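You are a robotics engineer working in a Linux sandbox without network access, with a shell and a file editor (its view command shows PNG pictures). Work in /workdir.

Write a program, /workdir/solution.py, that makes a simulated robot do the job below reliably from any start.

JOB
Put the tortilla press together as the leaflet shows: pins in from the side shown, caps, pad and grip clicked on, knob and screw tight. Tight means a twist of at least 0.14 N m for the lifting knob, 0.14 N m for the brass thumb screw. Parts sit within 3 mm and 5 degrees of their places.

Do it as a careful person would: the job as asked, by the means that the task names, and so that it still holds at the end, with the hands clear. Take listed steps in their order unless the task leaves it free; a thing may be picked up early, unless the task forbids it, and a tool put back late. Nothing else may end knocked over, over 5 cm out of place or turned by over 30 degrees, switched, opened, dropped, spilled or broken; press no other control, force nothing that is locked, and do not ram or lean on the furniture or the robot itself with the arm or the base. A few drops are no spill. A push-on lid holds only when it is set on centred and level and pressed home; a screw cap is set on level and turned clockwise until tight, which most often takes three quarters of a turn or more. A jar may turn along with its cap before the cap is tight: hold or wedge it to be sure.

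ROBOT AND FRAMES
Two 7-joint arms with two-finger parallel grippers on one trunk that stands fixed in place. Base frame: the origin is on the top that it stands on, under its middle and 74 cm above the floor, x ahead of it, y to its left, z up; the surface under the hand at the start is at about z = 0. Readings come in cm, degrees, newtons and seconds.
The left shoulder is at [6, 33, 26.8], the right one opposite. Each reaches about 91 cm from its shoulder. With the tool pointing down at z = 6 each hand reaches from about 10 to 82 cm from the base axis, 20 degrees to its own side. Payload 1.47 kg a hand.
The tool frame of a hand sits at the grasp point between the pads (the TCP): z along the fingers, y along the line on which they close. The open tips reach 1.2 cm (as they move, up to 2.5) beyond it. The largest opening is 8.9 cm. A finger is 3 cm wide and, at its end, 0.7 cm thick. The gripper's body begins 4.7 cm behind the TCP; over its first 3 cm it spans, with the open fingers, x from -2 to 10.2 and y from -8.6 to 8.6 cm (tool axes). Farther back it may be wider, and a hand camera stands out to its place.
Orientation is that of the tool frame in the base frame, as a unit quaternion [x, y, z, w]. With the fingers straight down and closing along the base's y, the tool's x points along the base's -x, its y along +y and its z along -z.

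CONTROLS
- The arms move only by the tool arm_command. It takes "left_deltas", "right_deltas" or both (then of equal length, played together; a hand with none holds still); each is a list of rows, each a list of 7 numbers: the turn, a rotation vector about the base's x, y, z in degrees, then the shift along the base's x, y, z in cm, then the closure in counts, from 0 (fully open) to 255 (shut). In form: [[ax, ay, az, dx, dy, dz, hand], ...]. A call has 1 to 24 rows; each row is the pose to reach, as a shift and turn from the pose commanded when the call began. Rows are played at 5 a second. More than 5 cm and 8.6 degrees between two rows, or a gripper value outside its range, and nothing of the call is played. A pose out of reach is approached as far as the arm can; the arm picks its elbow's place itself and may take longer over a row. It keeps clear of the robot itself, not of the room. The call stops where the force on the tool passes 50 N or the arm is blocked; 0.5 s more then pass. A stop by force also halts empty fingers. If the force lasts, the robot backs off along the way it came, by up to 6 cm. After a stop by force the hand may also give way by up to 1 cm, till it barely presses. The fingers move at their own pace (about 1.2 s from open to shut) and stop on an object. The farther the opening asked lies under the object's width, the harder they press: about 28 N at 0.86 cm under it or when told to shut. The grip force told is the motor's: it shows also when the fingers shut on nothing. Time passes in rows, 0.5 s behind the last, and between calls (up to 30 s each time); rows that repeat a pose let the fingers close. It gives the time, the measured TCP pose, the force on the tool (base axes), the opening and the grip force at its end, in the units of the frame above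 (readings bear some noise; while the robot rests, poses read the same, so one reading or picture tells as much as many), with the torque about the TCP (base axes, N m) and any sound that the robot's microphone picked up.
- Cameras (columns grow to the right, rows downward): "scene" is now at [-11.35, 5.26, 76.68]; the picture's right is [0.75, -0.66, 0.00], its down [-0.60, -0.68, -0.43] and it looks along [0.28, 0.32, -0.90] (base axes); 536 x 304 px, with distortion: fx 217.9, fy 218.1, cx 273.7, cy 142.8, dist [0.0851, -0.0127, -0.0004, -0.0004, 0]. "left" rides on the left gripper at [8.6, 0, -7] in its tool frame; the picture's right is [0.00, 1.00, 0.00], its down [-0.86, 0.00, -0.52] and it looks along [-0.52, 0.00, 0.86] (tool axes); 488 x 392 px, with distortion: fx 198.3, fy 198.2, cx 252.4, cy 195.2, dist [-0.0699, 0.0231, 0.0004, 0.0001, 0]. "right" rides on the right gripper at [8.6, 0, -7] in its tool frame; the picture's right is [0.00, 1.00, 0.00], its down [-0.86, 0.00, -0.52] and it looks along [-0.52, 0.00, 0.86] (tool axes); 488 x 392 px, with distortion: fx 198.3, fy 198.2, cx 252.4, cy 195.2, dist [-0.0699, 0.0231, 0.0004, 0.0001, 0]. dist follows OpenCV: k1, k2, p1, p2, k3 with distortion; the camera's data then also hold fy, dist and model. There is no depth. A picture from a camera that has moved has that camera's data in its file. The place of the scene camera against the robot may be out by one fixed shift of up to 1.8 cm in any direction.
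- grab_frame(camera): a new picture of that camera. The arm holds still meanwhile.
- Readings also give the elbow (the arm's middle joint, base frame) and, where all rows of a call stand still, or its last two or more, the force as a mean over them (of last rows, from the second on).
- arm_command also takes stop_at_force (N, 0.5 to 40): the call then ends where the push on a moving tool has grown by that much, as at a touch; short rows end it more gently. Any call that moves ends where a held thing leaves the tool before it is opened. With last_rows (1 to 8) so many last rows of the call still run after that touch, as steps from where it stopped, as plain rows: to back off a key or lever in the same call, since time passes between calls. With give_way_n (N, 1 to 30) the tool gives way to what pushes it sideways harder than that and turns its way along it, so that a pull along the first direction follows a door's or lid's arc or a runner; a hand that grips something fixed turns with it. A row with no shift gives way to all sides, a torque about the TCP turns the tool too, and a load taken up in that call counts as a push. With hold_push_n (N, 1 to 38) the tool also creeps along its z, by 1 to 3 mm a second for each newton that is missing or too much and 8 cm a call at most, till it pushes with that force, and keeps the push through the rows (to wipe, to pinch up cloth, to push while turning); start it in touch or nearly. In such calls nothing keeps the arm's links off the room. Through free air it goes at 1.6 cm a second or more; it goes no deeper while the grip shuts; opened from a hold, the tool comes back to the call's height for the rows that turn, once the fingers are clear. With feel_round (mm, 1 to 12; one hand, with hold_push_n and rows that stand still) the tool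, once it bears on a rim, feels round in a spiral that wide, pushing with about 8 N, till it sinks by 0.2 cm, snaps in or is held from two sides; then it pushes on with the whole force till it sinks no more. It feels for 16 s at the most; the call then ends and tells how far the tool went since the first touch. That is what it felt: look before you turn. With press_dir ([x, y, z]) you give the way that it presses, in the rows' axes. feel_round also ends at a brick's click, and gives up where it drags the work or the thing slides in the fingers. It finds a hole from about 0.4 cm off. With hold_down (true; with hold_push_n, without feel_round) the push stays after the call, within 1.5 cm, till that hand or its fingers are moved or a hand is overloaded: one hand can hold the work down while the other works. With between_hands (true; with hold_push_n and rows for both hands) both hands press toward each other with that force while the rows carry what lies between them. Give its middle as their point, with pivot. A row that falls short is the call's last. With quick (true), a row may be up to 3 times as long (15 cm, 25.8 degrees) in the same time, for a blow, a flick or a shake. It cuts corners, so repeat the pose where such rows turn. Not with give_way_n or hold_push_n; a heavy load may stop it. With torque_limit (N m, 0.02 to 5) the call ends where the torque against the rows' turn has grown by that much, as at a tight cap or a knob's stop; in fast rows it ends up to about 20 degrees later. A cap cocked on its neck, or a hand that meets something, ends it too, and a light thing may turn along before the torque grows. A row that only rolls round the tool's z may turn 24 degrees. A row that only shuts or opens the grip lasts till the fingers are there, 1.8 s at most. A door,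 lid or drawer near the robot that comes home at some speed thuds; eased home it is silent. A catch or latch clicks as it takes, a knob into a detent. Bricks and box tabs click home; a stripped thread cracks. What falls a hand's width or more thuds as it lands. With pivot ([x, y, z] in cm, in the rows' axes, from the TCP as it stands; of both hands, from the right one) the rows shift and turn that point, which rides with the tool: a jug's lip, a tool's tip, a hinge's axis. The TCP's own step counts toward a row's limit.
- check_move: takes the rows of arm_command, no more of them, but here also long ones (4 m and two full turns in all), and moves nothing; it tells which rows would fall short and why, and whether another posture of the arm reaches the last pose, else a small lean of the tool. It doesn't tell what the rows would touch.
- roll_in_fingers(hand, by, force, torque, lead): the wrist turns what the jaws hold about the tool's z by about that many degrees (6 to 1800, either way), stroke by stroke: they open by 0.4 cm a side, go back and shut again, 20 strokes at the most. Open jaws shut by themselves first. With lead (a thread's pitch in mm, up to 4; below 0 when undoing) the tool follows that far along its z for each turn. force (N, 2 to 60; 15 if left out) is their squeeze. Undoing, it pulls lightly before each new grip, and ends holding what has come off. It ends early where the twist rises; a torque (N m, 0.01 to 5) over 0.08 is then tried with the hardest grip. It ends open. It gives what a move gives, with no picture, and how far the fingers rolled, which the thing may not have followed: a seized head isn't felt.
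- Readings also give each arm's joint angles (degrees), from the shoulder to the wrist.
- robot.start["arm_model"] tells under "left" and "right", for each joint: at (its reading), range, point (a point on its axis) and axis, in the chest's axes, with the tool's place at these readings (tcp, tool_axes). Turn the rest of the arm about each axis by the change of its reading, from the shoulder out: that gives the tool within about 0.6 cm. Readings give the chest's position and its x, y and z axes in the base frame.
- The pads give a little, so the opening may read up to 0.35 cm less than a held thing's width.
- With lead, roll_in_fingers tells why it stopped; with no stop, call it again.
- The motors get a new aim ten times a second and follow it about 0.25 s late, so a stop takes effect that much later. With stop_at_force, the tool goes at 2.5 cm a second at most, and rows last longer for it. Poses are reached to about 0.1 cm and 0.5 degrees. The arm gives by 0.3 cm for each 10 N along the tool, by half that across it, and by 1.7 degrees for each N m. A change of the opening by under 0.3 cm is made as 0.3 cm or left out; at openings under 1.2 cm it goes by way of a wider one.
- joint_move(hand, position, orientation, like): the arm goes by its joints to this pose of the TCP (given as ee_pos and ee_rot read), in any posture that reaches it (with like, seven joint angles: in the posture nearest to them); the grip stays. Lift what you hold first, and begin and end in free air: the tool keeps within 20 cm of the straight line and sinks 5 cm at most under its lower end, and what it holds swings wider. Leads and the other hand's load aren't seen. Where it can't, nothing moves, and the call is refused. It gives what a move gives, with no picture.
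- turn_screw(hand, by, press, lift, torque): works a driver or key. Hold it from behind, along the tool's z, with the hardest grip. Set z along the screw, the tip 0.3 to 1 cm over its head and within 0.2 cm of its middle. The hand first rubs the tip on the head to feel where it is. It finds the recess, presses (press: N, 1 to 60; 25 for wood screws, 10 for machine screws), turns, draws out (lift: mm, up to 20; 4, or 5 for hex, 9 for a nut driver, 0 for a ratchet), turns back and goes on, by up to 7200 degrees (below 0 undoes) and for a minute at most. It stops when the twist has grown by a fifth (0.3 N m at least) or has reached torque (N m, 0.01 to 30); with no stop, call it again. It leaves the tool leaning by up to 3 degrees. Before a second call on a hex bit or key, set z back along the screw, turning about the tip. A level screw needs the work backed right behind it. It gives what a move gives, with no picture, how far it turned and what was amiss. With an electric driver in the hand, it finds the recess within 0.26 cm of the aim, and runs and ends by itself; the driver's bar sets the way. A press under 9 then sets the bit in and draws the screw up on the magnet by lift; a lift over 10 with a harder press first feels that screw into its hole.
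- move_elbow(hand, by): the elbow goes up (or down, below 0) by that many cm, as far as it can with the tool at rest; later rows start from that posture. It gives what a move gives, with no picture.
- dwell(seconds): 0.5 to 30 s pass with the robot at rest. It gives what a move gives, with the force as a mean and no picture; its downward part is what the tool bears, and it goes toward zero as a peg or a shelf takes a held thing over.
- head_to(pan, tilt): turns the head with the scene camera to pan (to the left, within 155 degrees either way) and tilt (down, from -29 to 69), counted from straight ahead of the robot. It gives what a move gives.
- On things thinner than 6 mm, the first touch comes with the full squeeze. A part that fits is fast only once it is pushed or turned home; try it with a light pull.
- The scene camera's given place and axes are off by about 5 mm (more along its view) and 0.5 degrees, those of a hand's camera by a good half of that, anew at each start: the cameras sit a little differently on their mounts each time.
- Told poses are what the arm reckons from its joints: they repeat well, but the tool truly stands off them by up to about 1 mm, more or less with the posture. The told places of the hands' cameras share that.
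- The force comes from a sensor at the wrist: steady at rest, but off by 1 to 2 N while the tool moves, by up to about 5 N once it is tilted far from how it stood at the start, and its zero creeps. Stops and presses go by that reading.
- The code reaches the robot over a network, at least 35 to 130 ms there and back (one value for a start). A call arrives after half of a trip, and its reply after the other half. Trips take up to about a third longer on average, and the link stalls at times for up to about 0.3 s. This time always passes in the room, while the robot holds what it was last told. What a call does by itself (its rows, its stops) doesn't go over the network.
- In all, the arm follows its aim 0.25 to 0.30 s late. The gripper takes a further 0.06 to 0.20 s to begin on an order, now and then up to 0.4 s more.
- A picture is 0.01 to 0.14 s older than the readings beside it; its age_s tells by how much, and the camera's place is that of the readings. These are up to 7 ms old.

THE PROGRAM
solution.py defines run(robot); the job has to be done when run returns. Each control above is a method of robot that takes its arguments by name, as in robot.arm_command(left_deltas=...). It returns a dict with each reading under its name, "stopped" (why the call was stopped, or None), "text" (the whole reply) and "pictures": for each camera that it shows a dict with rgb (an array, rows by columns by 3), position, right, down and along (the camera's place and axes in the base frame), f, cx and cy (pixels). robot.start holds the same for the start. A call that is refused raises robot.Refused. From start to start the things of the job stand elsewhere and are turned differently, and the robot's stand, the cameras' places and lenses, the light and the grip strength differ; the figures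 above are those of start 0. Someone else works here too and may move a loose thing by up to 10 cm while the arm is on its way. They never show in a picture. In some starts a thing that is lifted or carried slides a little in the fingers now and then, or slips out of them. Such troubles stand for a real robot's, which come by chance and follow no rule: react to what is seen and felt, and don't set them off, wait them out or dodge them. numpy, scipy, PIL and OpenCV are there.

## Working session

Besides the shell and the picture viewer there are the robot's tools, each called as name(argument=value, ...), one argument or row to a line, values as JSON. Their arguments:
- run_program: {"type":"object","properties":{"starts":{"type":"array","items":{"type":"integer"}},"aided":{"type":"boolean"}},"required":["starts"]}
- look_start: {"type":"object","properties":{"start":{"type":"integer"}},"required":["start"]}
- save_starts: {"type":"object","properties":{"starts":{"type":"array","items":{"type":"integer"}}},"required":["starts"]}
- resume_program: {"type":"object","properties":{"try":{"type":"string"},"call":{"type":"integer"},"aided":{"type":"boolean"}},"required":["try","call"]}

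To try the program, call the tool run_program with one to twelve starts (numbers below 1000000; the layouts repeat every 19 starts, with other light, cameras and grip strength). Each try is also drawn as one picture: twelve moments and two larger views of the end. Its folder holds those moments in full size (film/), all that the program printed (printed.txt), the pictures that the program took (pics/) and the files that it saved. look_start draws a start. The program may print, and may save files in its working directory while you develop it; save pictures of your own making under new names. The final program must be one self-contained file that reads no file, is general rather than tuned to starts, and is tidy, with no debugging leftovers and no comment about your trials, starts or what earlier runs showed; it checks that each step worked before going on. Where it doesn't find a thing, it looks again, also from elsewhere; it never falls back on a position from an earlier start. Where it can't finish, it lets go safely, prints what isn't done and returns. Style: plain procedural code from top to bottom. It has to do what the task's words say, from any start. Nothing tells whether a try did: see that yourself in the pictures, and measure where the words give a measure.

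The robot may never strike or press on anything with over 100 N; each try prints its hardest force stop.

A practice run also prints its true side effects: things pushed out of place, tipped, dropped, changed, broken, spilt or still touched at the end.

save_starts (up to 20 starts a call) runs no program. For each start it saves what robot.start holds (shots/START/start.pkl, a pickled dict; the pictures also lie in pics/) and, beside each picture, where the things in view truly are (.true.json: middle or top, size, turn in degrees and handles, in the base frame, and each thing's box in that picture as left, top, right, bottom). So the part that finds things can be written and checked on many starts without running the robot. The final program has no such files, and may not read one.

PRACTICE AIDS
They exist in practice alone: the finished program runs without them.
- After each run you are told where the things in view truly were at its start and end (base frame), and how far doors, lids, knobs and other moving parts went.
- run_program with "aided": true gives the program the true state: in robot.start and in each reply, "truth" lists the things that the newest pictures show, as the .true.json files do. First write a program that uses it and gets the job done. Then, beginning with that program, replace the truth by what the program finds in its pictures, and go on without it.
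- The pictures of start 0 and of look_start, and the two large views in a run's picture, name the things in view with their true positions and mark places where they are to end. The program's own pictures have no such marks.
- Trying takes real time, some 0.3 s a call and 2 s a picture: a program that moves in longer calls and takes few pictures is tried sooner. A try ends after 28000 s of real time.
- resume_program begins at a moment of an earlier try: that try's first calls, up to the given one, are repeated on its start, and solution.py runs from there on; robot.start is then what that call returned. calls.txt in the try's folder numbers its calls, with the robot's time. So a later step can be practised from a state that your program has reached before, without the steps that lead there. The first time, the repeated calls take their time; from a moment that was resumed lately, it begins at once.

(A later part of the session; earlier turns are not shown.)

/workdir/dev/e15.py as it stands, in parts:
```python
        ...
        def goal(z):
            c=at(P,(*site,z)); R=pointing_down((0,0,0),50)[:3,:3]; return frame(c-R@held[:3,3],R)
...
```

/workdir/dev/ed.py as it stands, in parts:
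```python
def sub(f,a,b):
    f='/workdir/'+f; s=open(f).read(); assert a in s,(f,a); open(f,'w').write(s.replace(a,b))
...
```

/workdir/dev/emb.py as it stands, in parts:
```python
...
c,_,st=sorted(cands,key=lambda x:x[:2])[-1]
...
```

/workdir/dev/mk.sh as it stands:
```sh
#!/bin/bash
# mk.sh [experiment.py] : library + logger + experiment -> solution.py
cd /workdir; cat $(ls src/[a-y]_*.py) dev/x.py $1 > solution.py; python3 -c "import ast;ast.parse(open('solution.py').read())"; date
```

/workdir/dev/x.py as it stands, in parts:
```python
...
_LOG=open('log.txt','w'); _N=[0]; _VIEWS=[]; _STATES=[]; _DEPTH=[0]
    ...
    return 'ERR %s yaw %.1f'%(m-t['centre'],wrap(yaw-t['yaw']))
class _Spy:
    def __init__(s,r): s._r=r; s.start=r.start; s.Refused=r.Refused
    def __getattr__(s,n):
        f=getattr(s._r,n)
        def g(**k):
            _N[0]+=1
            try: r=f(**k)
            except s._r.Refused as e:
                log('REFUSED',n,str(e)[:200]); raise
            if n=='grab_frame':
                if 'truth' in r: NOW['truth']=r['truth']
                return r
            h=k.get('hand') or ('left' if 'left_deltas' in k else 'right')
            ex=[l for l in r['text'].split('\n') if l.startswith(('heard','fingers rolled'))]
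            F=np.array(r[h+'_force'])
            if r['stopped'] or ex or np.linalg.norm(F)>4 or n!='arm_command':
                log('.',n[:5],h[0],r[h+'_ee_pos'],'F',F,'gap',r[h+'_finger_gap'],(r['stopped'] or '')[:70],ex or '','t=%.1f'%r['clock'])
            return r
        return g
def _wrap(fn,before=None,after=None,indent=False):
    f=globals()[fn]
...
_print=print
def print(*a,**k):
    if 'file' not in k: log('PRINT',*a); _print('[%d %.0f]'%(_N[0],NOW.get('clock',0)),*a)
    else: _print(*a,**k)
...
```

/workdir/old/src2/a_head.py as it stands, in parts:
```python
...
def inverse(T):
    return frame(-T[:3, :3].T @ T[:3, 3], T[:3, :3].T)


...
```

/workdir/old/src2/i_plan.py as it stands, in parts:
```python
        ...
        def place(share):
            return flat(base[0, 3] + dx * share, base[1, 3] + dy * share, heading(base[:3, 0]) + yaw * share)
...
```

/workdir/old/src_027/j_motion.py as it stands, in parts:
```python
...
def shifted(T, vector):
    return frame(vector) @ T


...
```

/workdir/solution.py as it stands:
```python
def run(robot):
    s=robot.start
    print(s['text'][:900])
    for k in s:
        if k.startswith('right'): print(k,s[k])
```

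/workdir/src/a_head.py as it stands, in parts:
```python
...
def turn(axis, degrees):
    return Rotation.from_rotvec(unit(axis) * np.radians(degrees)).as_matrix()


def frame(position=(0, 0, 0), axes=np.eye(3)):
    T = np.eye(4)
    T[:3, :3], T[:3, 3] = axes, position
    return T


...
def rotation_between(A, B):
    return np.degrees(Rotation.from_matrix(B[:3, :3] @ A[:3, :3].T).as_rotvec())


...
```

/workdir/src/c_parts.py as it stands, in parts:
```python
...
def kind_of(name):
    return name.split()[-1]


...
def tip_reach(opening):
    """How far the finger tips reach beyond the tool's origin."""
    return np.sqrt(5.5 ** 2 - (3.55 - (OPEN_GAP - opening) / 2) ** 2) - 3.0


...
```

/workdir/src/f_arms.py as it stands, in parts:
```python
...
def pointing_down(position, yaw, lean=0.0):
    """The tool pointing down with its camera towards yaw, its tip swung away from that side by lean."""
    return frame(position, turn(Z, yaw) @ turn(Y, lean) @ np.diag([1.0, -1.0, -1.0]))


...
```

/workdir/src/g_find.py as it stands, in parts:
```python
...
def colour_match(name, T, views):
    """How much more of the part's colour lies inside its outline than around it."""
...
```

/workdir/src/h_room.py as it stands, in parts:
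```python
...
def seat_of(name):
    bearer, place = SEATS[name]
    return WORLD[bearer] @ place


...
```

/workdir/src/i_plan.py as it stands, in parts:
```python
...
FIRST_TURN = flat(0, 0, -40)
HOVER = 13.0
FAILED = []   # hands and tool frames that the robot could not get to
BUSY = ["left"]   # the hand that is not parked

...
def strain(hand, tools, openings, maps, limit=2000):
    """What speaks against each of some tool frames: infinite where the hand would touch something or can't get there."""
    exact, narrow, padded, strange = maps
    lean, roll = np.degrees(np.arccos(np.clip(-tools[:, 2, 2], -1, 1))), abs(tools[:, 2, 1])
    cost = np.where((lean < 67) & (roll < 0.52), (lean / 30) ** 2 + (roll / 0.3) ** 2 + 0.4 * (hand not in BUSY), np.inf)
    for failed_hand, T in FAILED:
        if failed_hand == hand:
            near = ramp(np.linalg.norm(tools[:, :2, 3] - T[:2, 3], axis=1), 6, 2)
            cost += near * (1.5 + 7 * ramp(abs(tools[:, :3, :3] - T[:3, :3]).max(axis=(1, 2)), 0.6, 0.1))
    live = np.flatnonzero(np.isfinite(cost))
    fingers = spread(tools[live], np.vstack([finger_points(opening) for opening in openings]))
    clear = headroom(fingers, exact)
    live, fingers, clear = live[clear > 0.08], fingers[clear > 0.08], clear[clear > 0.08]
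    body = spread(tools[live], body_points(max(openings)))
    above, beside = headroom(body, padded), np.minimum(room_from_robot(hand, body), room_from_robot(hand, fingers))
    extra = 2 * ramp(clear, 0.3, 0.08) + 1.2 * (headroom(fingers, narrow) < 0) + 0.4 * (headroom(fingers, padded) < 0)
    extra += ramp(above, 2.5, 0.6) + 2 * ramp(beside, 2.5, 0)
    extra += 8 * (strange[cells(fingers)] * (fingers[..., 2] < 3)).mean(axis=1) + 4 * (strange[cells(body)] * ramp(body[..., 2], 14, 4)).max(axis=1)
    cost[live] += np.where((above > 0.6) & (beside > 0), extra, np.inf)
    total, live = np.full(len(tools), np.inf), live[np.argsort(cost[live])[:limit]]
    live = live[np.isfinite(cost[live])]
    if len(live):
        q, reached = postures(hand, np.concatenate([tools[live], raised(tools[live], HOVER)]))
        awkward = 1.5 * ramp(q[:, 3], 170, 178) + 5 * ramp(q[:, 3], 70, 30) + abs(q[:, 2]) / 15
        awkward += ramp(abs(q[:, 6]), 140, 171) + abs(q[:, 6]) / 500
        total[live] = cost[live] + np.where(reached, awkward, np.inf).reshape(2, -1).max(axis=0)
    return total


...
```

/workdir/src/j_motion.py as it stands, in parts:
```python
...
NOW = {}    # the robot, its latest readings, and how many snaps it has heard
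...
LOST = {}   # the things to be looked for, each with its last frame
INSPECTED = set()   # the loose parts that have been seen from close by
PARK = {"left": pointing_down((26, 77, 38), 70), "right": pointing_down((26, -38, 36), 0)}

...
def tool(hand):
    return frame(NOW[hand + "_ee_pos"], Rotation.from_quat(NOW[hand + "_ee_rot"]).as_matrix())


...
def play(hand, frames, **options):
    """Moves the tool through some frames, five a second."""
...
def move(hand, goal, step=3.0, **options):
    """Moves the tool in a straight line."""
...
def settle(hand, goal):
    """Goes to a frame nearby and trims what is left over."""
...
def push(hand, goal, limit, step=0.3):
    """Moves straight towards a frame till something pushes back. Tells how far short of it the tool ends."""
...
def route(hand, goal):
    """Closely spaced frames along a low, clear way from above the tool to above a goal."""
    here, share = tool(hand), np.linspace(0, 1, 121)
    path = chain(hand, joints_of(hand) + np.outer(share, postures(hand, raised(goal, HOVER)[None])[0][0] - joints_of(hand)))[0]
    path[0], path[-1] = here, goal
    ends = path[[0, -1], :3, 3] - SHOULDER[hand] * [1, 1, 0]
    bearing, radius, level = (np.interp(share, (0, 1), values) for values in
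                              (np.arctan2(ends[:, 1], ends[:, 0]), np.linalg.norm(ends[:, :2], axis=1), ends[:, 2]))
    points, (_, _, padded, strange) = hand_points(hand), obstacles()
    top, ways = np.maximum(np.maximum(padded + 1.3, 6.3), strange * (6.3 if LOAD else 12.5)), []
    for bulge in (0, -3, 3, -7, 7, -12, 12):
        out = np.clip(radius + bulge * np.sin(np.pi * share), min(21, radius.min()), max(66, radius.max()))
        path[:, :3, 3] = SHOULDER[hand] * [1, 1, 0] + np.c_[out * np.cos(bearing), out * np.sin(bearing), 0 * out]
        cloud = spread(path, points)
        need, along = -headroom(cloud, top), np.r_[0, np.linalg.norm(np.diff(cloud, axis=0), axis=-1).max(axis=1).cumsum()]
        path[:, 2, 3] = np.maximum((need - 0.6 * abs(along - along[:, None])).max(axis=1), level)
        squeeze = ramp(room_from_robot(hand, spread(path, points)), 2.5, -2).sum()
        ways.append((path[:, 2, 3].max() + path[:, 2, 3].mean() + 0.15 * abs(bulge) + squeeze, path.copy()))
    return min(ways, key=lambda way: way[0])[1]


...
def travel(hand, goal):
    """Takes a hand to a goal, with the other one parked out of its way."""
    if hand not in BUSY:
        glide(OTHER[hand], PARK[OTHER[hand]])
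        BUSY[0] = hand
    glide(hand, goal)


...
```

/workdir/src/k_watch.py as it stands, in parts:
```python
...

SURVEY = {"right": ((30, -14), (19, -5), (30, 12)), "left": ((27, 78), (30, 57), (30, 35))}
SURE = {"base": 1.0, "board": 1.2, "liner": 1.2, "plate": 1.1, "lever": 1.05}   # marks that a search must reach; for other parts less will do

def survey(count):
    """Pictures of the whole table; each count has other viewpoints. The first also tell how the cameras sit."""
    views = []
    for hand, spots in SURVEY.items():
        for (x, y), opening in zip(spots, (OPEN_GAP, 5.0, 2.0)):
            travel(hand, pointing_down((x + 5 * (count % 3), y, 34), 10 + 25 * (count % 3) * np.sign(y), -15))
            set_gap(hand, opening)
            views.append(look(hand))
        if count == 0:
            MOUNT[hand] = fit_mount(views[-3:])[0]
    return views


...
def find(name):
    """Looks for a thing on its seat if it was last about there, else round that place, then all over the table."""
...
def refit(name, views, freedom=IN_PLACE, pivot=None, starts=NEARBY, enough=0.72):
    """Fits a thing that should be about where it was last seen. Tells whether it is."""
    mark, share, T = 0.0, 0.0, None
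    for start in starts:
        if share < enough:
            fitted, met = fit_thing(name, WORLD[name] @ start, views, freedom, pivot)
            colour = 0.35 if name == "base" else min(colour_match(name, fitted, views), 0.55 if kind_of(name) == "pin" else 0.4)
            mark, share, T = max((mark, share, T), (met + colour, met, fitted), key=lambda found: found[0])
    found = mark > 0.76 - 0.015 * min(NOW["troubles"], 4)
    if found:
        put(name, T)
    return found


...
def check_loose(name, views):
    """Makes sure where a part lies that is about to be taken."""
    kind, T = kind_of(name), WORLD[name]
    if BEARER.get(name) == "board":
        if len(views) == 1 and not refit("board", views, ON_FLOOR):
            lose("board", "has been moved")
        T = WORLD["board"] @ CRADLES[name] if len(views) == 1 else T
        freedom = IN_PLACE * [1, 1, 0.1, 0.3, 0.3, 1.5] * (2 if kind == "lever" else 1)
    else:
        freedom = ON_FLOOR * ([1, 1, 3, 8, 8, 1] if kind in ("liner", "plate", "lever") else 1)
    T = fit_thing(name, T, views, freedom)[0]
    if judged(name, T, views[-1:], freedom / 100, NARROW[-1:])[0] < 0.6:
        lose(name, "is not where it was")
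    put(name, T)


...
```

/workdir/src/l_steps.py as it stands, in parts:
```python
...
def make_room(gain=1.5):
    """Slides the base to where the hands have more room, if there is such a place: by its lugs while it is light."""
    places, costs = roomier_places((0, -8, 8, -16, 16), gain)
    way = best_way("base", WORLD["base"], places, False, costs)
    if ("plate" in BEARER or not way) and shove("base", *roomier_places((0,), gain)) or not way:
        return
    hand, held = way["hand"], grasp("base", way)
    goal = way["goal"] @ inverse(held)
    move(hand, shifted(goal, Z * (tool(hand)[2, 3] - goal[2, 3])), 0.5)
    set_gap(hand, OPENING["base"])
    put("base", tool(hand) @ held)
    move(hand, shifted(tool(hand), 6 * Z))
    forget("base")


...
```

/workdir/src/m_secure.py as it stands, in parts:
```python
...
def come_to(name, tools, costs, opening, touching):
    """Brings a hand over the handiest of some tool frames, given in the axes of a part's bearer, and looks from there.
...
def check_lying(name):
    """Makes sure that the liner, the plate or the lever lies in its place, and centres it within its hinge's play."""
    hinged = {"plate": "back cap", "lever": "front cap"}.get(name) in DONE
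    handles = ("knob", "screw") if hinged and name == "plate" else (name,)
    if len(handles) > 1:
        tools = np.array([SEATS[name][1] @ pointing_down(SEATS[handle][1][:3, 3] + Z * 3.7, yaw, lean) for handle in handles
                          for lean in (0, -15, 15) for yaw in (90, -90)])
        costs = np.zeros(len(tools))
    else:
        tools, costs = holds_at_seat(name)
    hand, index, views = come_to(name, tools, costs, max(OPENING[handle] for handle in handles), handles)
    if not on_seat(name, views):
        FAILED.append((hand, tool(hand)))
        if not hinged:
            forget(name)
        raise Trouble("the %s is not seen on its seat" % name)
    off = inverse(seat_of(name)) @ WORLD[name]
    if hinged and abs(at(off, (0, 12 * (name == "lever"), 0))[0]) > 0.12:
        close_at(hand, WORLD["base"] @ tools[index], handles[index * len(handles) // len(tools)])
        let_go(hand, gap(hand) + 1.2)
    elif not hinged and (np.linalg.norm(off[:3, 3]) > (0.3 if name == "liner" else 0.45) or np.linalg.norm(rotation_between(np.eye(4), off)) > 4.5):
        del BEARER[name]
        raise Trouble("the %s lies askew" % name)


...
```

```bash
cd /workdir && python3 - <<'E'
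exec(open('dev/ed.py').read())
sub('src/k_watch.py','''SURVEY = {"right": ((30, -14), (19, -5), (30, 12)), "left": ((27, 78), (30, 57), (30, 35))}
''','''# The places and leans from which the table is surveyed. The right arm stays stretched: its elbow has little room.
SURVEY = {"right": ((41, -12, -5), (28, 2, 8), (32, 12, -15)), "left": ((27, 78, -15), (30, 57, -15), (30, 35, -15))}
# The least and the most that a part's colour counts for when it is checked in its place.
COLOUR_WORTH = {"base": (0.35, 0.35), "pad": (0.1, 0.4), "lever": (0.08, 0.4), "pin": (-1, 0.55)}
''')
sub('src/k_watch.py','''        for (x, y), opening in zip(spots, (OPEN_GAP, 5.0, 2.0)):
            travel(hand, pointing_down((x + 5 * (count % 3), y, 34), 10 + 25 * (count % 3) * np.sign(y), -15))''','''        for (x, y, lean), opening in zip(spots, (OPEN_GAP, 5.0, 2.0)):
            travel(hand, pointing_down((x + 5 * (count % 3), y, 34), 10 + 25 * (count % 3) * np.sign(y), lean))''')
sub('src/k_watch.py','''colour = 0.35 if name == "base" else min(colour_match(name, fitted, views), 0.55 if kind_of(name) == "pin" else 0.4)''','''colour = np.clip(colour_match(name, fitted, views), *COLOUR_WORTH.get(kind_of(name), (-1, 0.4)))''')
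sub('src/k_watch.py','''NARROW[-1:])[0] < 0.6:''','''NARROW[-1:])[0] < (0.55 if kind == "pin" else 0.68) - 0.03 * min(NOW["troubles"], 6):''')
sub('src/j_motion.py','''"right": pointing_down((26, -38, 36), 0)}''','''"right": pointing_down((46, -35, 38), 0)}''')
sub('src/j_motion.py','''min(21, radius.min())''','''min(21 if hand == "left" else 38, radius.min())''')
sub('src/i_plan.py','''HOVER = 13.0
''','''HOVER = 13.0
SIDE_WALL = 90.0   # how far to the right of the parts board the table ends at a wall
''')
sub('src/i_plan.py','''        awkward = 1.5 *''','''        elbow_to_wall = SHOULDER[hand][1] + LINKS[2, 2] * np.sin(np.radians(q[:, 1])) - WORLD["board"][1, 3] + SIDE_WALL
        reached &= elbow_to_wall > 10
        awkward = 1.5 *''')
sub('src/l_steps.py','''    move(hand, shifted(goal, Z * (tool(hand)[2, 3] - goal[2, 3])), 0.5)
    set_gap''','''    move(hand, shifted(tool(hand), 0.25 * Z))
    push(hand, shifted(goal, Z * (tool(hand)[2, 3] - goal[2, 3])), 28, 0.5)
    move(hand, shifted(tool(hand), -0.2 * Z))
    set_gap''')
sub('src/m_secure.py','''    off = inverse(seat_of(name)) @ WORLD[name]
''','''    off = inverse(seat_of(name)) @ WORLD[name]
    amiss = max(np.hypot(*off[:2, 3]), off[2, 3], np.linalg.norm(rotation_between(np.eye(4), off)) / 10)
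''')
sub('src/m_secure.py','''    elif not hinged and (np.linalg.norm(off[:3, 3]) > (0.3 if name == "liner" else 0.45) or np.linalg.norm(rotation_between(np.eye(4), off)) > 4.5):''','''    elif not hinged and amiss > (0.3 if name == "liner" else 0.45):''')
sub('dev/x.py','''            ex=[l for l in r['text'].split('\\n') if l.startswith(('heard','fingers rolled'))]
''','''            ex=[l for l in r['text'].split('\\n') if l and not l.startswith(_STD)]
            for l in r['text'].split('\\n'):
                if l.startswith('hardest press') and l!=_HARD[0]: _HARD[0]=l; print(l)
                elif 'leant' in l: print(l)
''')
sub('dev/x.py','''class _Spy:''','''_STD=('clock','left_','right_','chest','head pan','stops so far','hardest press','left joints allow','right joints allow','stopped','truth'); _HARD=['']
class _Spy:''')
E
cat > dev/e61.py <<'E'
def _run(robot):
    NOW.update(robot.start, robot=robot, snaps=0, surveys=0, troubles=0)
    LOST.update(dict.fromkeys(("base", "board", "liner", "plate", "pad", "knob", "screw")))
    try: find('base')
    except Trouble as t: print(t)
    _LOG.flush()
    for l in open('log.txt'):
        if 'search' in l or 'mount' in l: _print(' '.join(w for w in l.split()[2:5])+' '+(l.split('ERR')[1].split('cpu')[0].strip() if 'ERR' in l else l.split()[5]),end='; ')
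E
dev/mk.sh dev/e61.py
```

```text
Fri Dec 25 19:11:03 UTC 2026
```

```bash
cd /workdir && cat > dev/e62.py <<'E'
def exp(robot):
    name='back cap'; NOW['troubles']=0
    pin, tip = name.replace("cap", "pin"), frame((-3.2, SEATS[name][1][1, 3], 4.4), turn(Y, 3))
    tools = np.array([tip @ pointing_down(X * OPEN_GAP / 2, yaw, lean) @ frame(-Z * tip_reach(OPEN_GAP)) for lean in (0, -12, 12) for yaw in (90, -90)])
    hand, index, views = come_to(name, tools, np.repeat([0, 1, 1], 2), OPEN_GAP, (name, pin))
    B=WORLD['base']; goal=B@tools[index]
    def rep(s):
        NOW['robot'].grab_frame(camera=hand) if s[0]!='-' else 0
        tr=[(t['name'][:3],at(inverse(B),t['centre']).round(2)) for t in NOW['truth'] if t['name'] in ('hinge pin','pin cap') and t['centre'][2]>3]
        T=inverse(B)@tool(hand); g=gap(hand)
        ends=sorted((at(T,(0,s*g/2,tip_reach(g))).round(2).tolist() for s in (-1,1)))
        _print(s,'F',(B[:3,:3].T@NOW[hand+'_force']).round(1),'g',g,'A',ends[0],'B',ends[1],*['%s %.2f %.2f'%(n,c[0],c[2]) for n,c in tr],'SNAP' if NOW['snaps']>sn else '')
    sn=NOW['snaps']
    settle(hand, shifted(goal, 1.2 * Z)); push(hand, goal, 6, 0.2); rep('down')
    across=B[:3,1]
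    for force, closure in STAGES:
        CLOSURE[hand] = closure
        play(hand, [shifted(tool(hand),across*(across@NOW[hand+'_force'])*GIVE)] * 7, hold_push_n=force, press_dir=[0, 0, -1]); rep(str(force))
        if NOW['snaps']>sn: break
STAGES=[(8, 0), (18, 0), (28, 0),(28,0)] + [(28 - less, 255) for less in range(0, 10, 3)]
GIVE=0.02
E
python3 dev/emb.py 041_start58 145 dev/e62.py; awk '$1>=143 && $1<=146' runs/041_start58/log.txt | cut -c1-80
```

```text
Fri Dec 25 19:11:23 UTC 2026
state of call 141
 145  254.1   . joint l [26.05, 76.99, 38.0] F [-0.4 -0.4  0.4] gap 3.39   t=255
 146  260.4   travelled left [42.41 24.83 10.32] x-3.1 z[ 0.    0.05 -1.  ] q[-2
```

resume_program(
  try="041_start58",
  call=145,
  aided=true,
)

```text
start 58: the program ran to its end; ended at 286 s after 24 calls; force stops 0; side effects: press base is still touched; press pin1 is still touched; press cap1 is still touched; picture: runs/043_start58/film.png
truly, at the start (base frame, cm): press base middle [30.2, 26.7, 2.4], turned -85.0 degrees; press liner middle [40.4, 49.4, 1.2], turned -92.0 degrees; top plate middle [19.5, 47.5, 1.6], turned 9.0 degrees; press lever middle [28.8, 10.9, 3.3], turned -93.0 degrees; hinge pin middle [18.1, 2.2, 2.1], turned 177.0 degrees; hinge pin middle [23.1, 1.9, 2.1], turned 177.0 degrees; pin cap middle [17.7, -4.9, 1.6], turned 177.0 degrees; pin cap middle [22.7, -5.2, 1.6], turned 177.0 degrees; lever pad middle [47.5, 19.0, 0.7], turned -90.0 degrees; lifting knob middle [48.2, -0.8, 1.5], turned 64.0 degrees; brass thumb screw middle [28.3, -4.5, 2.1], turned 139.0 degrees; lever grip middle [35.3, 3.8, 1.9], turned -93.0 degrees; sausage slice middle [42.0, -12.7, 1.5], turned -82.0 degrees; sausage slice middle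 [35.5, -12.7, 1.5], turned -90.0 degrees; cheese cube middle [42.0, -18.7, 1.7], turned -82.0 degrees; parts board middle [29.6, 3.3, 2.6], turned -93.0 degrees
truly, at the end (base frame, cm): press base middle [33.0, 26.8, 2.4], turned -93.0 degrees; press liner middle [32.9, 25.4, 3.4], turned -93.0 degrees; top plate middle [34.5, 26.7, 4.0], turned -93.0 degrees; press lever middle [28.8, 10.9, 3.3], turned -93.0 degrees; hinge pin middle [18.1, 2.2, 2.1], turned 177.0 degrees; hinge pin middle [42.6, 26.7, 3.6], turned -177.0 degrees; pin cap middle [17.7, -4.9, 1.6], turned 176.0 degrees; pin cap middle [42.4, 22.4, 3.7], turned -179.0 degrees; lever pad middle [47.5, 19.0, 0.7], turned -90.0 degrees; lifting knob middle [48.2, -0.8, 1.5], turned 64.0 degrees; brass thumb screw middle [28.3, -4.5, 2.1], turned 139.0 degrees; lever grip middle [35.4, 3.8, 1.9], turned -93.0 degrees; press leaflet middle [62.8, 25.3, 13.3], turned -91.0 degrees; parts board middle [29.6, 3.3, 2.6], turned -93.0 degrees; rubber pad middle [23.8, 50.5, 0.1], turned -85.0 degrees; skewer leaflet middle [63.4, -37.0, 13.3], turned -90.0 degrees
down F [ 0.2 -0.1  0.1] g 8.88 A [-3.22, 9.61, 4.38] B [5.65, 9.62, 3.94] hin -0.48 3.50 pin 3.92 3.50 
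8 F [-1.5 -2.3  8.5] g 8.97 A [-3.42, 9.7, 4.3] B [5.53, 9.71, 3.74] hin -0.48 3.60 pin 3.92 3.70 
18 F [-6.  -5.8 18. ] g 9.0 A [-3.66, 9.7, 4.22] B [5.31, 9.8, 3.51] hin -0.48 3.60 pin 3.92 3.70 
28 F [-6.7 -7.4 27.3] g 9.03 A [-3.73, 9.71, 4.19] B [5.26, 9.83, 3.35] hin -0.48 3.60 pin 3.92 3.70 
28 F [-6.6 -5.3 27.8] g 9.03 A [-3.73, 9.7, 4.17] B [5.26, 9.8, 3.33] hin -0.38 3.60 pin 3.92 3.70 
28 F [-4.  -4.8 28.9] g 7.95 A [-3.12, 9.65, 4.29] B [4.79, 9.75, 3.47] hin -0.38 3.60 pin 3.92 3.80 
25 F [-4.2 -0.7 24.7] g 7.65 A [-2.92, 9.7, 4.32] B [4.7, 9.76, 3.58] hin -0.58 3.60 pin 3.82 3.70 
22 F [-4.1  0.3 22.2] g 7.65 A [-2.92, 9.7, 4.32] B [4.69, 9.74, 3.6] hin -0.58 3.60 pin 3.82 3.70 
19 F [-4.4  1.6 19.6] g 7.65 A [-2.92, 9.7, 4.33] B [4.7, 9.73, 3.65] hin -0.48 3.60 pin 3.82 3.70 
[169 286] cpu 1
```

```bash
cd /workdir; ls; ls src dev; cat dev/mk.sh; wc src/*
```

```text
all_true.txt
dev
old
pics
runs
shots
solution.py
src
start0
v
dev:
cam.py
dimfit.py
e1.py
e10.py
e11.py
e12.py
e13.py
e14.py
e15.py
e16.py
e2.py
e20.py
e21.py
e22.py
e3.py
e4.py
e40.py
e41.py
e42.py
e5.py
e50.py
e6.py
e60.py
e61.py
e62.py
e7.py
e8.py
e9.py
ed.py
emb.py
f1.py
f2.py
f3.py
f4.py
f5.py
f6.py
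f7.py
g1.py
g2.py
g3.py
g4.py
g5.py
g6.py
g7.py
g8.py
g9.py
kin.py
lay.py
lg.sh
lib0.py
logs.py
mk.sh
mont.py
mounts21.pkl
ov.py
p1.py
p2.py
p3.py
rl.py
t_17.py
t_art.py
t_bear3.py
t_bearer.py
t_bearer2.py
t_caps.py
t_chk.py
t_flip.py
t_flip2.py
t_hinge.py
t_hole.py
t_load.py
t_load2.py
t_pin.py
t_plan.py
t_plan2.py
t_search.py
t_seat.py
view.py
x.py

src:
a_head.py
b_shapes.py
c_parts.py
d_fit.py
e_fit.py
f_arms.py
g_find.py
h_room.py
i_plan.py
j_motion.py
k_watch.py
l_steps.py
m_secure.py
n_run.py
#!/bin/bash
# mk.sh [experiment.py] : library + logger + experiment -> solution.py
cd /workdir; cat $(ls src/[a-y]_*.py) dev/x.py $1 > solution.py; python3 -c "import ast;ast.parse(open('solution.py').read())"; date
   69   203  1640 src/a_head.py
  100   663  4468 src/b_shapes.py
  153  1197  8389 src/c_parts.py
   63   411  3112 src/d_fit.py
  101   813  5536 src/e_fit.py
   68   552  3657 src/f_arms.py
  220  1617 12492 src/g_find.py
  118   738  5651 src/h_room.py
  267  2193 16184 src/i_plan.py
  199  1081  8572 src/j_motion.py
  202  1401 10420 src/k_watch.py
  192  1152  9179 src/l_steps.py
  167  1026  8107 src/m_secure.py
   60   246  2220 src/n_run.py
 1979 13293 99627 total
```

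```bash
cd /workdir; cat src/m_secure.py src/n_run.py
```

```text
# ---------------------------------------------------------------- making the parts fast

def come_to(name, tools, costs, opening, touching):
    """Brings a hand over the handiest of some tool frames, given in the axes of a part's bearer, and looks from there.

    Gives the hand, that frame's index and the views."""
    bearer, maps = SEATS[name][0], obstacles(*touching)
    table = np.array([strain(hand, WORLD[bearer] @ tools, (opening,), maps) + costs for hand in HANDS])
    if not np.isfinite(table.min()):
        make_room(0.0)
        raise Trouble("there is no room to work on the %s" % name)
    row, index = np.unravel_index(table.argmin(), table.shape)
    hand, before, views = HANDS[row], WORLD[bearer], []
    if name in ("plate", "lever"):
        travel(hand, hinge_viewpoint(hand, before @ tools[index], -1))
        views.append(look(hand))
    travel(hand, shifted(before @ tools[index], 5 * Z))
    set_gap(hand, opening)
    views.append(look(hand))
    check_bearer(name, views)
    if apart(before, WORLD[bearer]) > 1.5:
        raise Trouble("the press has shifted")
    return hand, index, views


def holds_at_seat(name):
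    """The fitting grasps of a part on its seat, in its bearer's axes, with what speaks against each."""
    tools, costs = grasps(kind_of(name), True)
    goals = spins(name, SEATS[name][1])
    return (goals[None] @ tools[:, None]).reshape(-1, 4, 4), np.repeat(costs, len(goals))


def out_of_seat(name, views):
    """Finds a part at its seat. Tells how far out it stands along its z."""
    if not on_seat(name, views):
        FAILED.append((views[-1]["camera"], views[-1]["tool"]))
        lose(name, "is not on its seat")
    return standing_out(name)


def press_till_snap(hand, direction, step):
    """Presses on bit by bit. Tells whether a snap was heard."""
    snaps, start, before = NOW["snaps"], tool(hand)[:3, 3], np.array(NOW[hand + "_force"])
    for _ in range(14):
        stopped = move(hand, shifted(tool(hand), direction * step), step)
        if stopped or NOW["snaps"] > snaps or (before - NOW[hand + "_force"]) @ direction > 30 or (tool(hand)[:3, 3] - start) @ direction > 1.5:
            break
    return NOW["snaps"] > snaps


def check_lying(name):
    """Makes sure that the liner, the plate or the lever lies in its place, and centres it within its hinge's play."""
    hinged = {"plate": "back cap", "lever": "front cap"}.get(name) in DONE
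    handles = ("knob", "screw") if hinged and name == "plate" else (name,)
    if len(handles) > 1:
        tools = np.array([SEATS[name][1] @ pointing_down(SEATS[handle][1][:3, 3] + Z * 3.7, yaw, lean) for handle in handles
                          for lean in (0, -15, 15) for yaw in (90, -90)])
        costs = np.zeros(len(tools))
    else:
        tools, costs = holds_at_seat(name)
    hand, index, views = come_to(name, tools, costs, max(OPENING[handle] for handle in handles), handles)
    if not on_seat(name, views):
        FAILED.append((hand, tool(hand)))
        if not hinged:
            forget(name)
        raise Trouble("the %s is not seen on its seat" % name)
    off = inverse(seat_of(name)) @ WORLD[name]
    amiss = max(np.hypot(*off[:2, 3]), off[2, 3], np.linalg.norm(rotation_between(np.eye(4), off)) / 10)
    if hinged and abs(at(off, (0, 12 * (name == "lever"), 0))[0]) > 0.12:
        close_at(hand, WORLD["base"] @ tools[index], handles[index * len(handles) // len(tools)])
        let_go(hand, gap(hand) + 1.2)
    elif not hinged and amiss > (0.3 if name == "liner" else 0.45):
        del BEARER[name]
        raise Trouble("the %s lies askew" % name)


def push_pin_home(name):
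    tools, costs = holds_at_seat(name)
    hand, index, views = come_to(name, tools, costs, OPENING["pin"], (name,))
    out = out_of_seat(name, views)
    if out > 0.17:
        home = WORLD["base"] @ tools[index]
        close_at(hand, shifted(home, seat_of(name)[:3, 2] * out), name)
        left = push(hand, shifted(home, seat_of(name)[:3, 2] * -0.3), 6, 0.2)
        let_go(hand, WIDTH["pin"] + 1.2)
        if left > 0.7:
            raise Trouble("the %s does not go home" % name)


def click_cap(name):
    """One finger holds the pin by pressing on its head, while the other squeezes the cap on."""
    pin, tip = name.replace("cap", "pin"), frame((-3.2, SEATS[name][1][1, 3], 4.4), turn(Y, 3))
    tools = np.array([tip @ pointing_down(X * OPEN_GAP / 2, yaw, lean) @ frame(-Z * tip_reach(OPEN_GAP))
                      for lean in (0, -12, 12) for yaw in (90, -90)])
    hand, index, views = come_to(name, tools, np.repeat([0, 1, 1], 2), OPEN_GAP, (name, pin))
    DONE.discard(pin)
    out = out_of_seat(name, views)
    if out_of_seat(pin, views) > 0.45:
        FAILED.append((hand, tool(hand)))
        raise Trouble("the %s has slid back" % pin)
    goal, snaps = shifted(WORLD["base"] @ tools[index], WORLD["base"][:3, 0] * max(0.0, out - 0.45)), NOW["snaps"]
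    settle(hand, shifted(goal, 1.2 * Z))
    if push(hand, goal, 6, 0.2) < 0.8:
        firm = (28, 30, 26)[NOW["troubles"] % 3]
        for force, closure in [(8, 0), (18, 0), (firm, 0)] + [(firm - less, 255) for less in range(0, 16, 3)] + [(2, 255)]:
            CLOSURE[hand] = closure
            play(hand, [tool(hand)] * 7, hold_push_n=force, press_dir=[0, 0, -1])
        set_gap(hand, gap(hand) + 0.8)
    move(hand, shifted(tool(hand), 3 * Z), 1.0)
    if NOW["snaps"] == snaps:
        FAILED.append((hand, goal))
        raise Trouble("the %s has not clicked" % name)
    DONE.add(pin)


def click_pad(name):
    """Presses the pad home with the shut fingers."""
    top = SEATS[name][1][2, 3] + CORNERS[name][:, 2].max()
    tools = np.array([pointing_down((0, 0, top + 0.5), yaw, lean) @ frame(-Z * tip_reach(0)) for lean in (0, -10, 10) for yaw in range(0, 360, 30)])
    hand, index, views = come_to(name, tools, np.repeat([0, 1, 1], 12), 0.0, (name,))
    out_of_seat(name, views)
    goal, snaps = WORLD["plate"] @ tools[index], NOW["snaps"]
    move(hand, shifted(goal, Z))
    push(hand, shifted(goal, -Z), 6, 0.2)
    clicked = NOW["snaps"] > snaps or press_till_snap(hand, -Z, 0.25)
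    move(hand, shifted(goal, 3 * Z))
    if not clicked:
        lose(name, "has not clicked")


def click_grip(name):
    """Takes the grip again and pushes it home; faster at each try, so that the press has no time to slide."""
    tools, costs = holds_at_seat(name)
    hand, index, views = come_to(name, tools, costs, OPENING[name], (name, "lever"))
    along = seat_of(name)[:3, 2]
    close_at(hand, shifted(WORLD["lever"] @ tools[index], along * out_of_seat(name, views)), name)
    start, clicked = tool(hand), press_till_snap(hand, -along, min(0.3 + 0.7 * NOW["troubles"], 2.4))
    move(hand, shifted(tool(hand), 0.25 * along + Z * (start[2, 3] - tool(hand)[2, 3])), 0.5)
    let_go(hand, OPENING[name])
    if not clicked:
        raise Trouble("the grip has not clicked")


def tighten(name):
    """Rolls the knob or the screw down its thread till the twist tells that it is tight."""
    place, run = SEATS[name][1][:3, 3], ENTRY[name][0]
    tools = np.array([pointing_down(place + Z * (3.65 + run), yaw) for yaw in range(0, 360, 15)])
    hand, index, views = come_to(name, tools, 0, WIDTH[name] + 1.3, (name,))
    out = out_of_seat(name, views)
    goal = frame(middle_of(name, WORLD[name]) * [1, 1, 0] + Z * (seat_of(name)[2, 3] + 3.65 + out), (WORLD["plate"] @ tools[index])[:3, :3])
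    close_at(hand, goal, name)
    stopped = None
    for _ in range(4):
        stopped = stopped or call("roll_in_fingers", hand=hand, by=1440, force=15, torque=0.21, lead=1.5 if name == "screw" else 1.0)
    let_go(hand, WIDTH[name] + 1.3)
    views = [look(hand)]
    check_bearer(name, views)
    if out_of_seat(name, views) > 0.3 or "twist" not in (stopped or ""):
        raise Trouble("the %s is not tight" % name)
    if name == "screw":
        DONE.discard("plate")


SECURE = {"liner": check_lying, "plate": check_lying, "lever": check_lying, "pin": push_pin_home, "cap": click_cap,
          "pad": click_pad, "grip": click_grip, "knob": tighten, "screw": tighten}


# ---------------------------------------------------------------- the job

def work_on(name):
    """Does the next thing that is needed to get a part home."""
    if LOAD and (LOAD["name"] != name or LOAD["misses"] > 2 or not LOAD["way"]["fitting"]):
        set_down()
    elif LOST:
        find(next(iter(LOST)))
    elif LOAD:
        deliver(name)
    elif NOW.get("roomy for") != name and BEARER.get(name) != SEATS[name][0]:
        NOW["roomy for"] = name
        make_room(3.0 if "plate" in BEARER else 1.5)
    elif name not in BEARER and kind_of(name) in RESTS and name not in INSPECTED:
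        inspect(name)
    elif BEARER.get(name) != SEATS[name][0]:
        fetch(name)
    else:
        SECURE[kind_of(name)](name)
        put(name, seat_of(name))
        DONE.add(name)


def assemble():
    """Works through the leaflet's steps that are not done. Tells whether all of them are done then."""
    rounds, troubles = dict.fromkeys(SEATS, 0), dict.fromkeys(SEATS, 0)
    while len(DONE) < len(SEATS):
        name = next(name for name in SEATS if name not in DONE)
        if rounds[name] > 70 or troubles[name] > 15:
            return False
        rounds[name] += 1
        NOW["troubles"] = troubles[name]
        try:
            work_on(name)
        except Trouble as trouble:
            print("%s: %s" % (name, trouble))
            troubles[name] += 1
            if LOAD:
                LOAD["misses"] += 1
    return True


def clear_away():
    """Puts down what is still held and takes the hands clear."""
    for action in (lambda: LOAD and set_down(), lambda: LOAD and let_go(LOAD["hand"], OPEN_GAP), lambda: glide(BUSY[0], PARK[BUSY[0]])):
        try:
            action()
        except Trouble as trouble:
            print(trouble)


def run(robot):
    NOW.update(robot.start, robot=robot, snaps=0, surveys=0)
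    LOST.update(dict.fromkeys(("base", "board", "liner", "plate", "pad", "knob", "screw")))
    if assemble():
        DONE.difference_update(("plate", "back pin", "lever", "front pin"))
        assemble()
    clear_away()
    missing = [name for name in SEATS if name not in DONE]
    print("Not done: " + ", ".join(missing) if missing else "The press is put together.")
```

```bash
cd /workdir; cat dev/x.py; cat dev/e62.py; grep -n "cap\|pin" runs/041_start58/printed.txt | head -40
```

```text
# ======================================================== development logger
import pickle, time, traceback, copy
np.set_printoptions(precision=2, suppress=True, linewidth=200)
TN={'base':'press base','board':'parts board','liner':'press liner','plate':'top plate','pad':'lever pad','knob':'lifting knob','screw':'brass thumb screw','lever':'press lever','grip':'lever grip','pin':'hinge pin','cap':'pin cap'}
_LOG=open('log.txt','w'); _N=[0]; _VIEWS=[]; _STATES=[]; _DEPTH=[0]
def log(*a):
    print('%4d %6.1f'%(_N[0],NOW.get('clock',0)),'  '*_DEPTH[0]+' '.join(str(x) for x in a),file=_LOG,flush=True)
def ps(T): return '%s x%.1f z%s'%(T[:3,3],heading(T[:3,0]),np.round(T[:3,2],3))
def terr(name,T):
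    if T is None: return ''
    k=kind_of(name); ts=[t for t in (NOW.get('truth') or []) if t['name']==TN[k]]
    if not ts: return ''
    m=middle_of(name,T); t=min(ts,key=lambda t:np.linalg.norm(m-t['centre']))
    if k in RESTS: return 'ERR %s tilt %.0f/%s'%(m-t['centre'],angle(T[:3,2],Z),t['tilt'])
    yaw=heading(T[:3,0])
    return 'ERR %s yaw %.1f'%(m-t['centre'],wrap(yaw-t['yaw']))
_STD=('clock','left_','right_','chest','head pan','stops so far','hardest press','left joints allow','right joints allow','stopped','truth'); _HARD=['']
class _Spy:
    def __init__(s,r): s._r=r; s.start=r.start; s.Refused=r.Refused
    def __getattr__(s,n):
        f=getattr(s._r,n)
        def g(**k):
            _N[0]+=1
            try: r=f(**k)
            except s._r.Refused as e:
                log('REFUSED',n,str(e)[:200]); raise
            if n=='grab_frame':
                if 'truth' in r: NOW['truth']=r['truth']
                return r
            h=k.get('hand') or ('left' if 'left_deltas' in k else 'right')
            ex=[l for l in r['text'].split('\n') if l and not l.startswith(_STD)]
            for l in r['text'].split('\n'):
                if l.startswith('hardest press') and l!=_HARD[0]: _HARD[0]=l; print(l)
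                elif 'leant' in l: print(l)
            F=np.array(r[h+'_force'])
            if r['stopped'] or ex or np.linalg.norm(F)>4 or n!='arm_command':
                log('.',n[:5],h[0],r[h+'_ee_pos'],'F',F,'gap',r[h+'_finger_gap'],(r['stopped'] or '')[:70],ex or '','t=%.1f'%r['clock'])
            return r
        return g
def _wrap(fn,before=None,after=None,indent=False):
    f=globals()[fn]
    def g(*a,**k):
        if before: log(before(*a,**k))
        _DEPTH[0]+=indent; t0=time.process_time()
        try: r=f(*a,**k)
        finally: _DEPTH[0]-=indent
        if after:
            s=after(r,*a,**k)
            if s: log(s+(' cpu %.1f'%(time.process_time()-t0) if time.process_time()-t0>1 else ''))
        return r
    globals()[fn]=g
def _state(): return copy.deepcopy(dict(WORLD=WORLD,BEARER=BEARER,MOUNT=MOUNT,LOAD=LOAD,LOST=LOST,DONE=DONE,FAILED=FAILED,BUSY=BUSY,CLOSURE=CLOSURE,INSPECTED=INSPECTED,WOOD=WOOD,NOW={k:v for k,v in NOW.items() if k not in ('robot','pictures','arm_model')}))
def _looked(v,hand):
    _VIEWS.append(dict(call=_N[0],camera=hand,told=v['tool']@MOUNT[hand],focal=v['focal'],centre=v['centre'],dist=v['dist'],tool=v['tool'],gap=v['gap'],joints={h:joints_of(h) for h in HANDS},state=_state()))
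    return 'look %s %s'%(hand,ps(tool(hand)))
def _work(name):
    _STATES.append((_N[0],name,_state())); return '== work_on '+name
def _way(w): return w and '%s cost %.1f start-tool %s goal-tool %s'%(w['hand'],w['cost'],ps(w['start']@w['grasp']),ps(w['goal']@w['grasp']))
_wrap('look',after=_looked)
_wrap('work_on',before=_work,indent=True)
_wrap('fit_mount',after=lambda r,v:'mount %s share %.2f'%(r[0][:3,3]-[8.6,0,-7],r[1]))
_wrap('search',after=lambda r,n,*a:'search %s mark %.2f %s %s'%(n,r[0],r[1] is not None and ps(r[1]),terr(n,r[1])))
_wrap('way_to_seat',after=lambda r,n,s:_DEPTH[0]<=2 and 'way_to_seat %s'%_way(r))
_wrap('way_by_table',after=lambda r,n,s:'way_by_table %s'%_way(r),indent=True)
_wrap('roomier_places',after=lambda r,*a:'roomier %s from %s cramp %.1f'%(len(r[0]) and '%s %.1f'%(ps(r[0][0]),r[1][0]),ps(WORLD['base']),cramping(WORLD['base'][None])[0]))
_wrap('way_to_shove',after=lambda r,n,*a:'way_to_shove %s %s'%(n,r and '%s %.1f %s -> %s'%(r['hand'],r['cost'],ps(r['start']),r['end'][:3,3])))
_wrap('push',after=lambda r,h,g,l,*a:'push left %.2f lim %s at %s'%(r,l,tool(h)[:3,3]))
_wrap('travel',after=lambda r,h,g:'travelled %s %s q%s'%(h,ps(tool(h)),joints_of(h).round(0)))
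_wrap('out_of_seat',after=lambda r,n,*a:'out_of_seat %s %.2f'%(n,r))
_wrap('close_at',after=lambda r,h,g,n:'closed on %s gap %.2f at %s'%(n,gap(h),ps(tool(h))))
_wrap('let_go',after=lambda r,h,o:'let go')
_LAST={}
_fit=fit
def fit(name,T,views,*a,**k):
    r=_fit(name,T,views,*a,**k); _LAST.setdefault('shares',[]).append(r[1]); return r
_judged=judged
def judged(*a,**k):
    r=_judged(*a,**k); _LAST.setdefault('marks',[]).append(r[0]); return r
def _clear(f):
    def g(*a,**k):
        _LAST.clear(); return f(*a,**k)
    return g
for _n in ('refit','check_loose','check_load'): globals()[_n]=_clear(globals()[_n])
_wrap('refit',after=lambda r,n,v,*a,**k:'refit %s %s share %.2f col %.2f %s %s'%(n,r,max(_LAST['shares']),colour_match(n,WORLD[n],v),ps(WORLD[n]),terr(n,WORLD[n])))
_wrap('check_loose',after=lambda r,n,v:'loose %s mark %.2f %s %s'%(n,max(_LAST['marks']),ps(WORLD[n]),terr(n,WORLD[n])))
_wrap('check_load',after=lambda r,v:'load share %.2f n%d moved %s turned %s %s'%(max(_LAST['shares']),len(_LAST['shares']),middle_of(LOAD['name'],LOAD['frame'])-middle_of(LOAD['name'],LOAD['taken']),rotation_between(LOAD['taken'],LOAD['frame']).round(1),terr(LOAD['name'],load_frame()))+' TAKEN '+terr(LOAD['name'],tool(LOAD['hand'])@LOAD['taken'])+' s0 %.2f'%_LAST['shares'][0])
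_wrap('lose',before=lambda n,w:'LOSE %s %s marks %s'%(n,w,np.round(max(_LAST.get('marks',[0])),2)))
for _n in ('find','fetch','deliver','set_down','make_room','clear_away'): _wrap(_n,before=lambda *a,_n=_n:_n+' '+' '.join(map(str,a)),indent=True)
_print=print
def print(*a,**k):
    if 'file' not in k: log('PRINT',*a); _print('[%d %.0f]'%(_N[0],NOW.get('clock',0)),*a)
    else: _print(*a,**k)
_run=run
def run(robot):
    try: _run(_Spy(robot))
    except Exception:
        print(traceback.format_exc()[-1200:])
    finally:
        pickle.dump(dict(views=_VIEWS,states=_STATES,ROOM={k:(v.astype(np.float16) if v.dtype.kind=='f' else v) for k,v in ROOM.items()}),open('log.pkl','wb'))
        print('cpu %.0f'%time.process_time())
def exp(robot):
    name='back cap'; NOW['troubles']=0
    pin, tip = name.replace("cap", "pin"), frame((-3.2, SEATS[name][1][1, 3], 4.4), turn(Y, 3))
    tools = np.array([tip @ pointing_down(X * OPEN_GAP / 2, yaw, lean) @ frame(-Z * tip_reach(OPEN_GAP)) for lean in (0, -12, 12) for yaw in (90, -90)])
    hand, index, views = come_to(name, tools, np.repeat([0, 1, 1], 2), OPEN_GAP, (name, pin))
    B=WORLD['base']; goal=B@tools[index]
    def rep(s):
        NOW['robot'].grab_frame(camera=hand) if s[0]!='-' else 0
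        tr=[(t['name'][:3],at(inverse(B),t['centre']).round(2)) for t in NOW['truth'] if t['name'] in ('hinge pin','pin cap') and t['centre'][2]>3]
        T=inverse(B)@tool(hand); g=gap(hand)
        ends=sorted((at(T,(0,s*g/2,tip_reach(g))).round(2).tolist() for s in (-1,1)))
        _print(s,'F',(B[:3,:3].T@NOW[hand+'_force']).round(1),'g',g,'A',ends[0],'B',ends[1],*['%s %.2f %.2f'%(n,c[0],c[2]) for n,c in tr],'SNAP' if NOW['snaps']>sn else '')
    sn=NOW['snaps']
    settle(hand, shifted(goal, 1.2 * Z)); push(hand, goal, 6, 0.2); rep('down')
    across=B[:3,1]
    for force, closure in STAGES:
        CLOSURE[hand] = closure
        play(hand, [shifted(tool(hand),across*(across@NOW[hand+'_force'])*GIVE)] * 7, hold_push_n=force, press_dir=[0, 0, -1]); rep(str(force))
        if NOW['snaps']>sn: break
STAGES=[(8, 0), (18, 0), (28, 0),(28,0)] + [(28 - less, 255) for less in range(0, 10, 3)]
GIVE=0.02
1:[162 294] back cap: the back cap has not clicked
2:[187 350] back cap: the back cap has not clicked
3:[213 406] back cap: the back cap has not clicked
```

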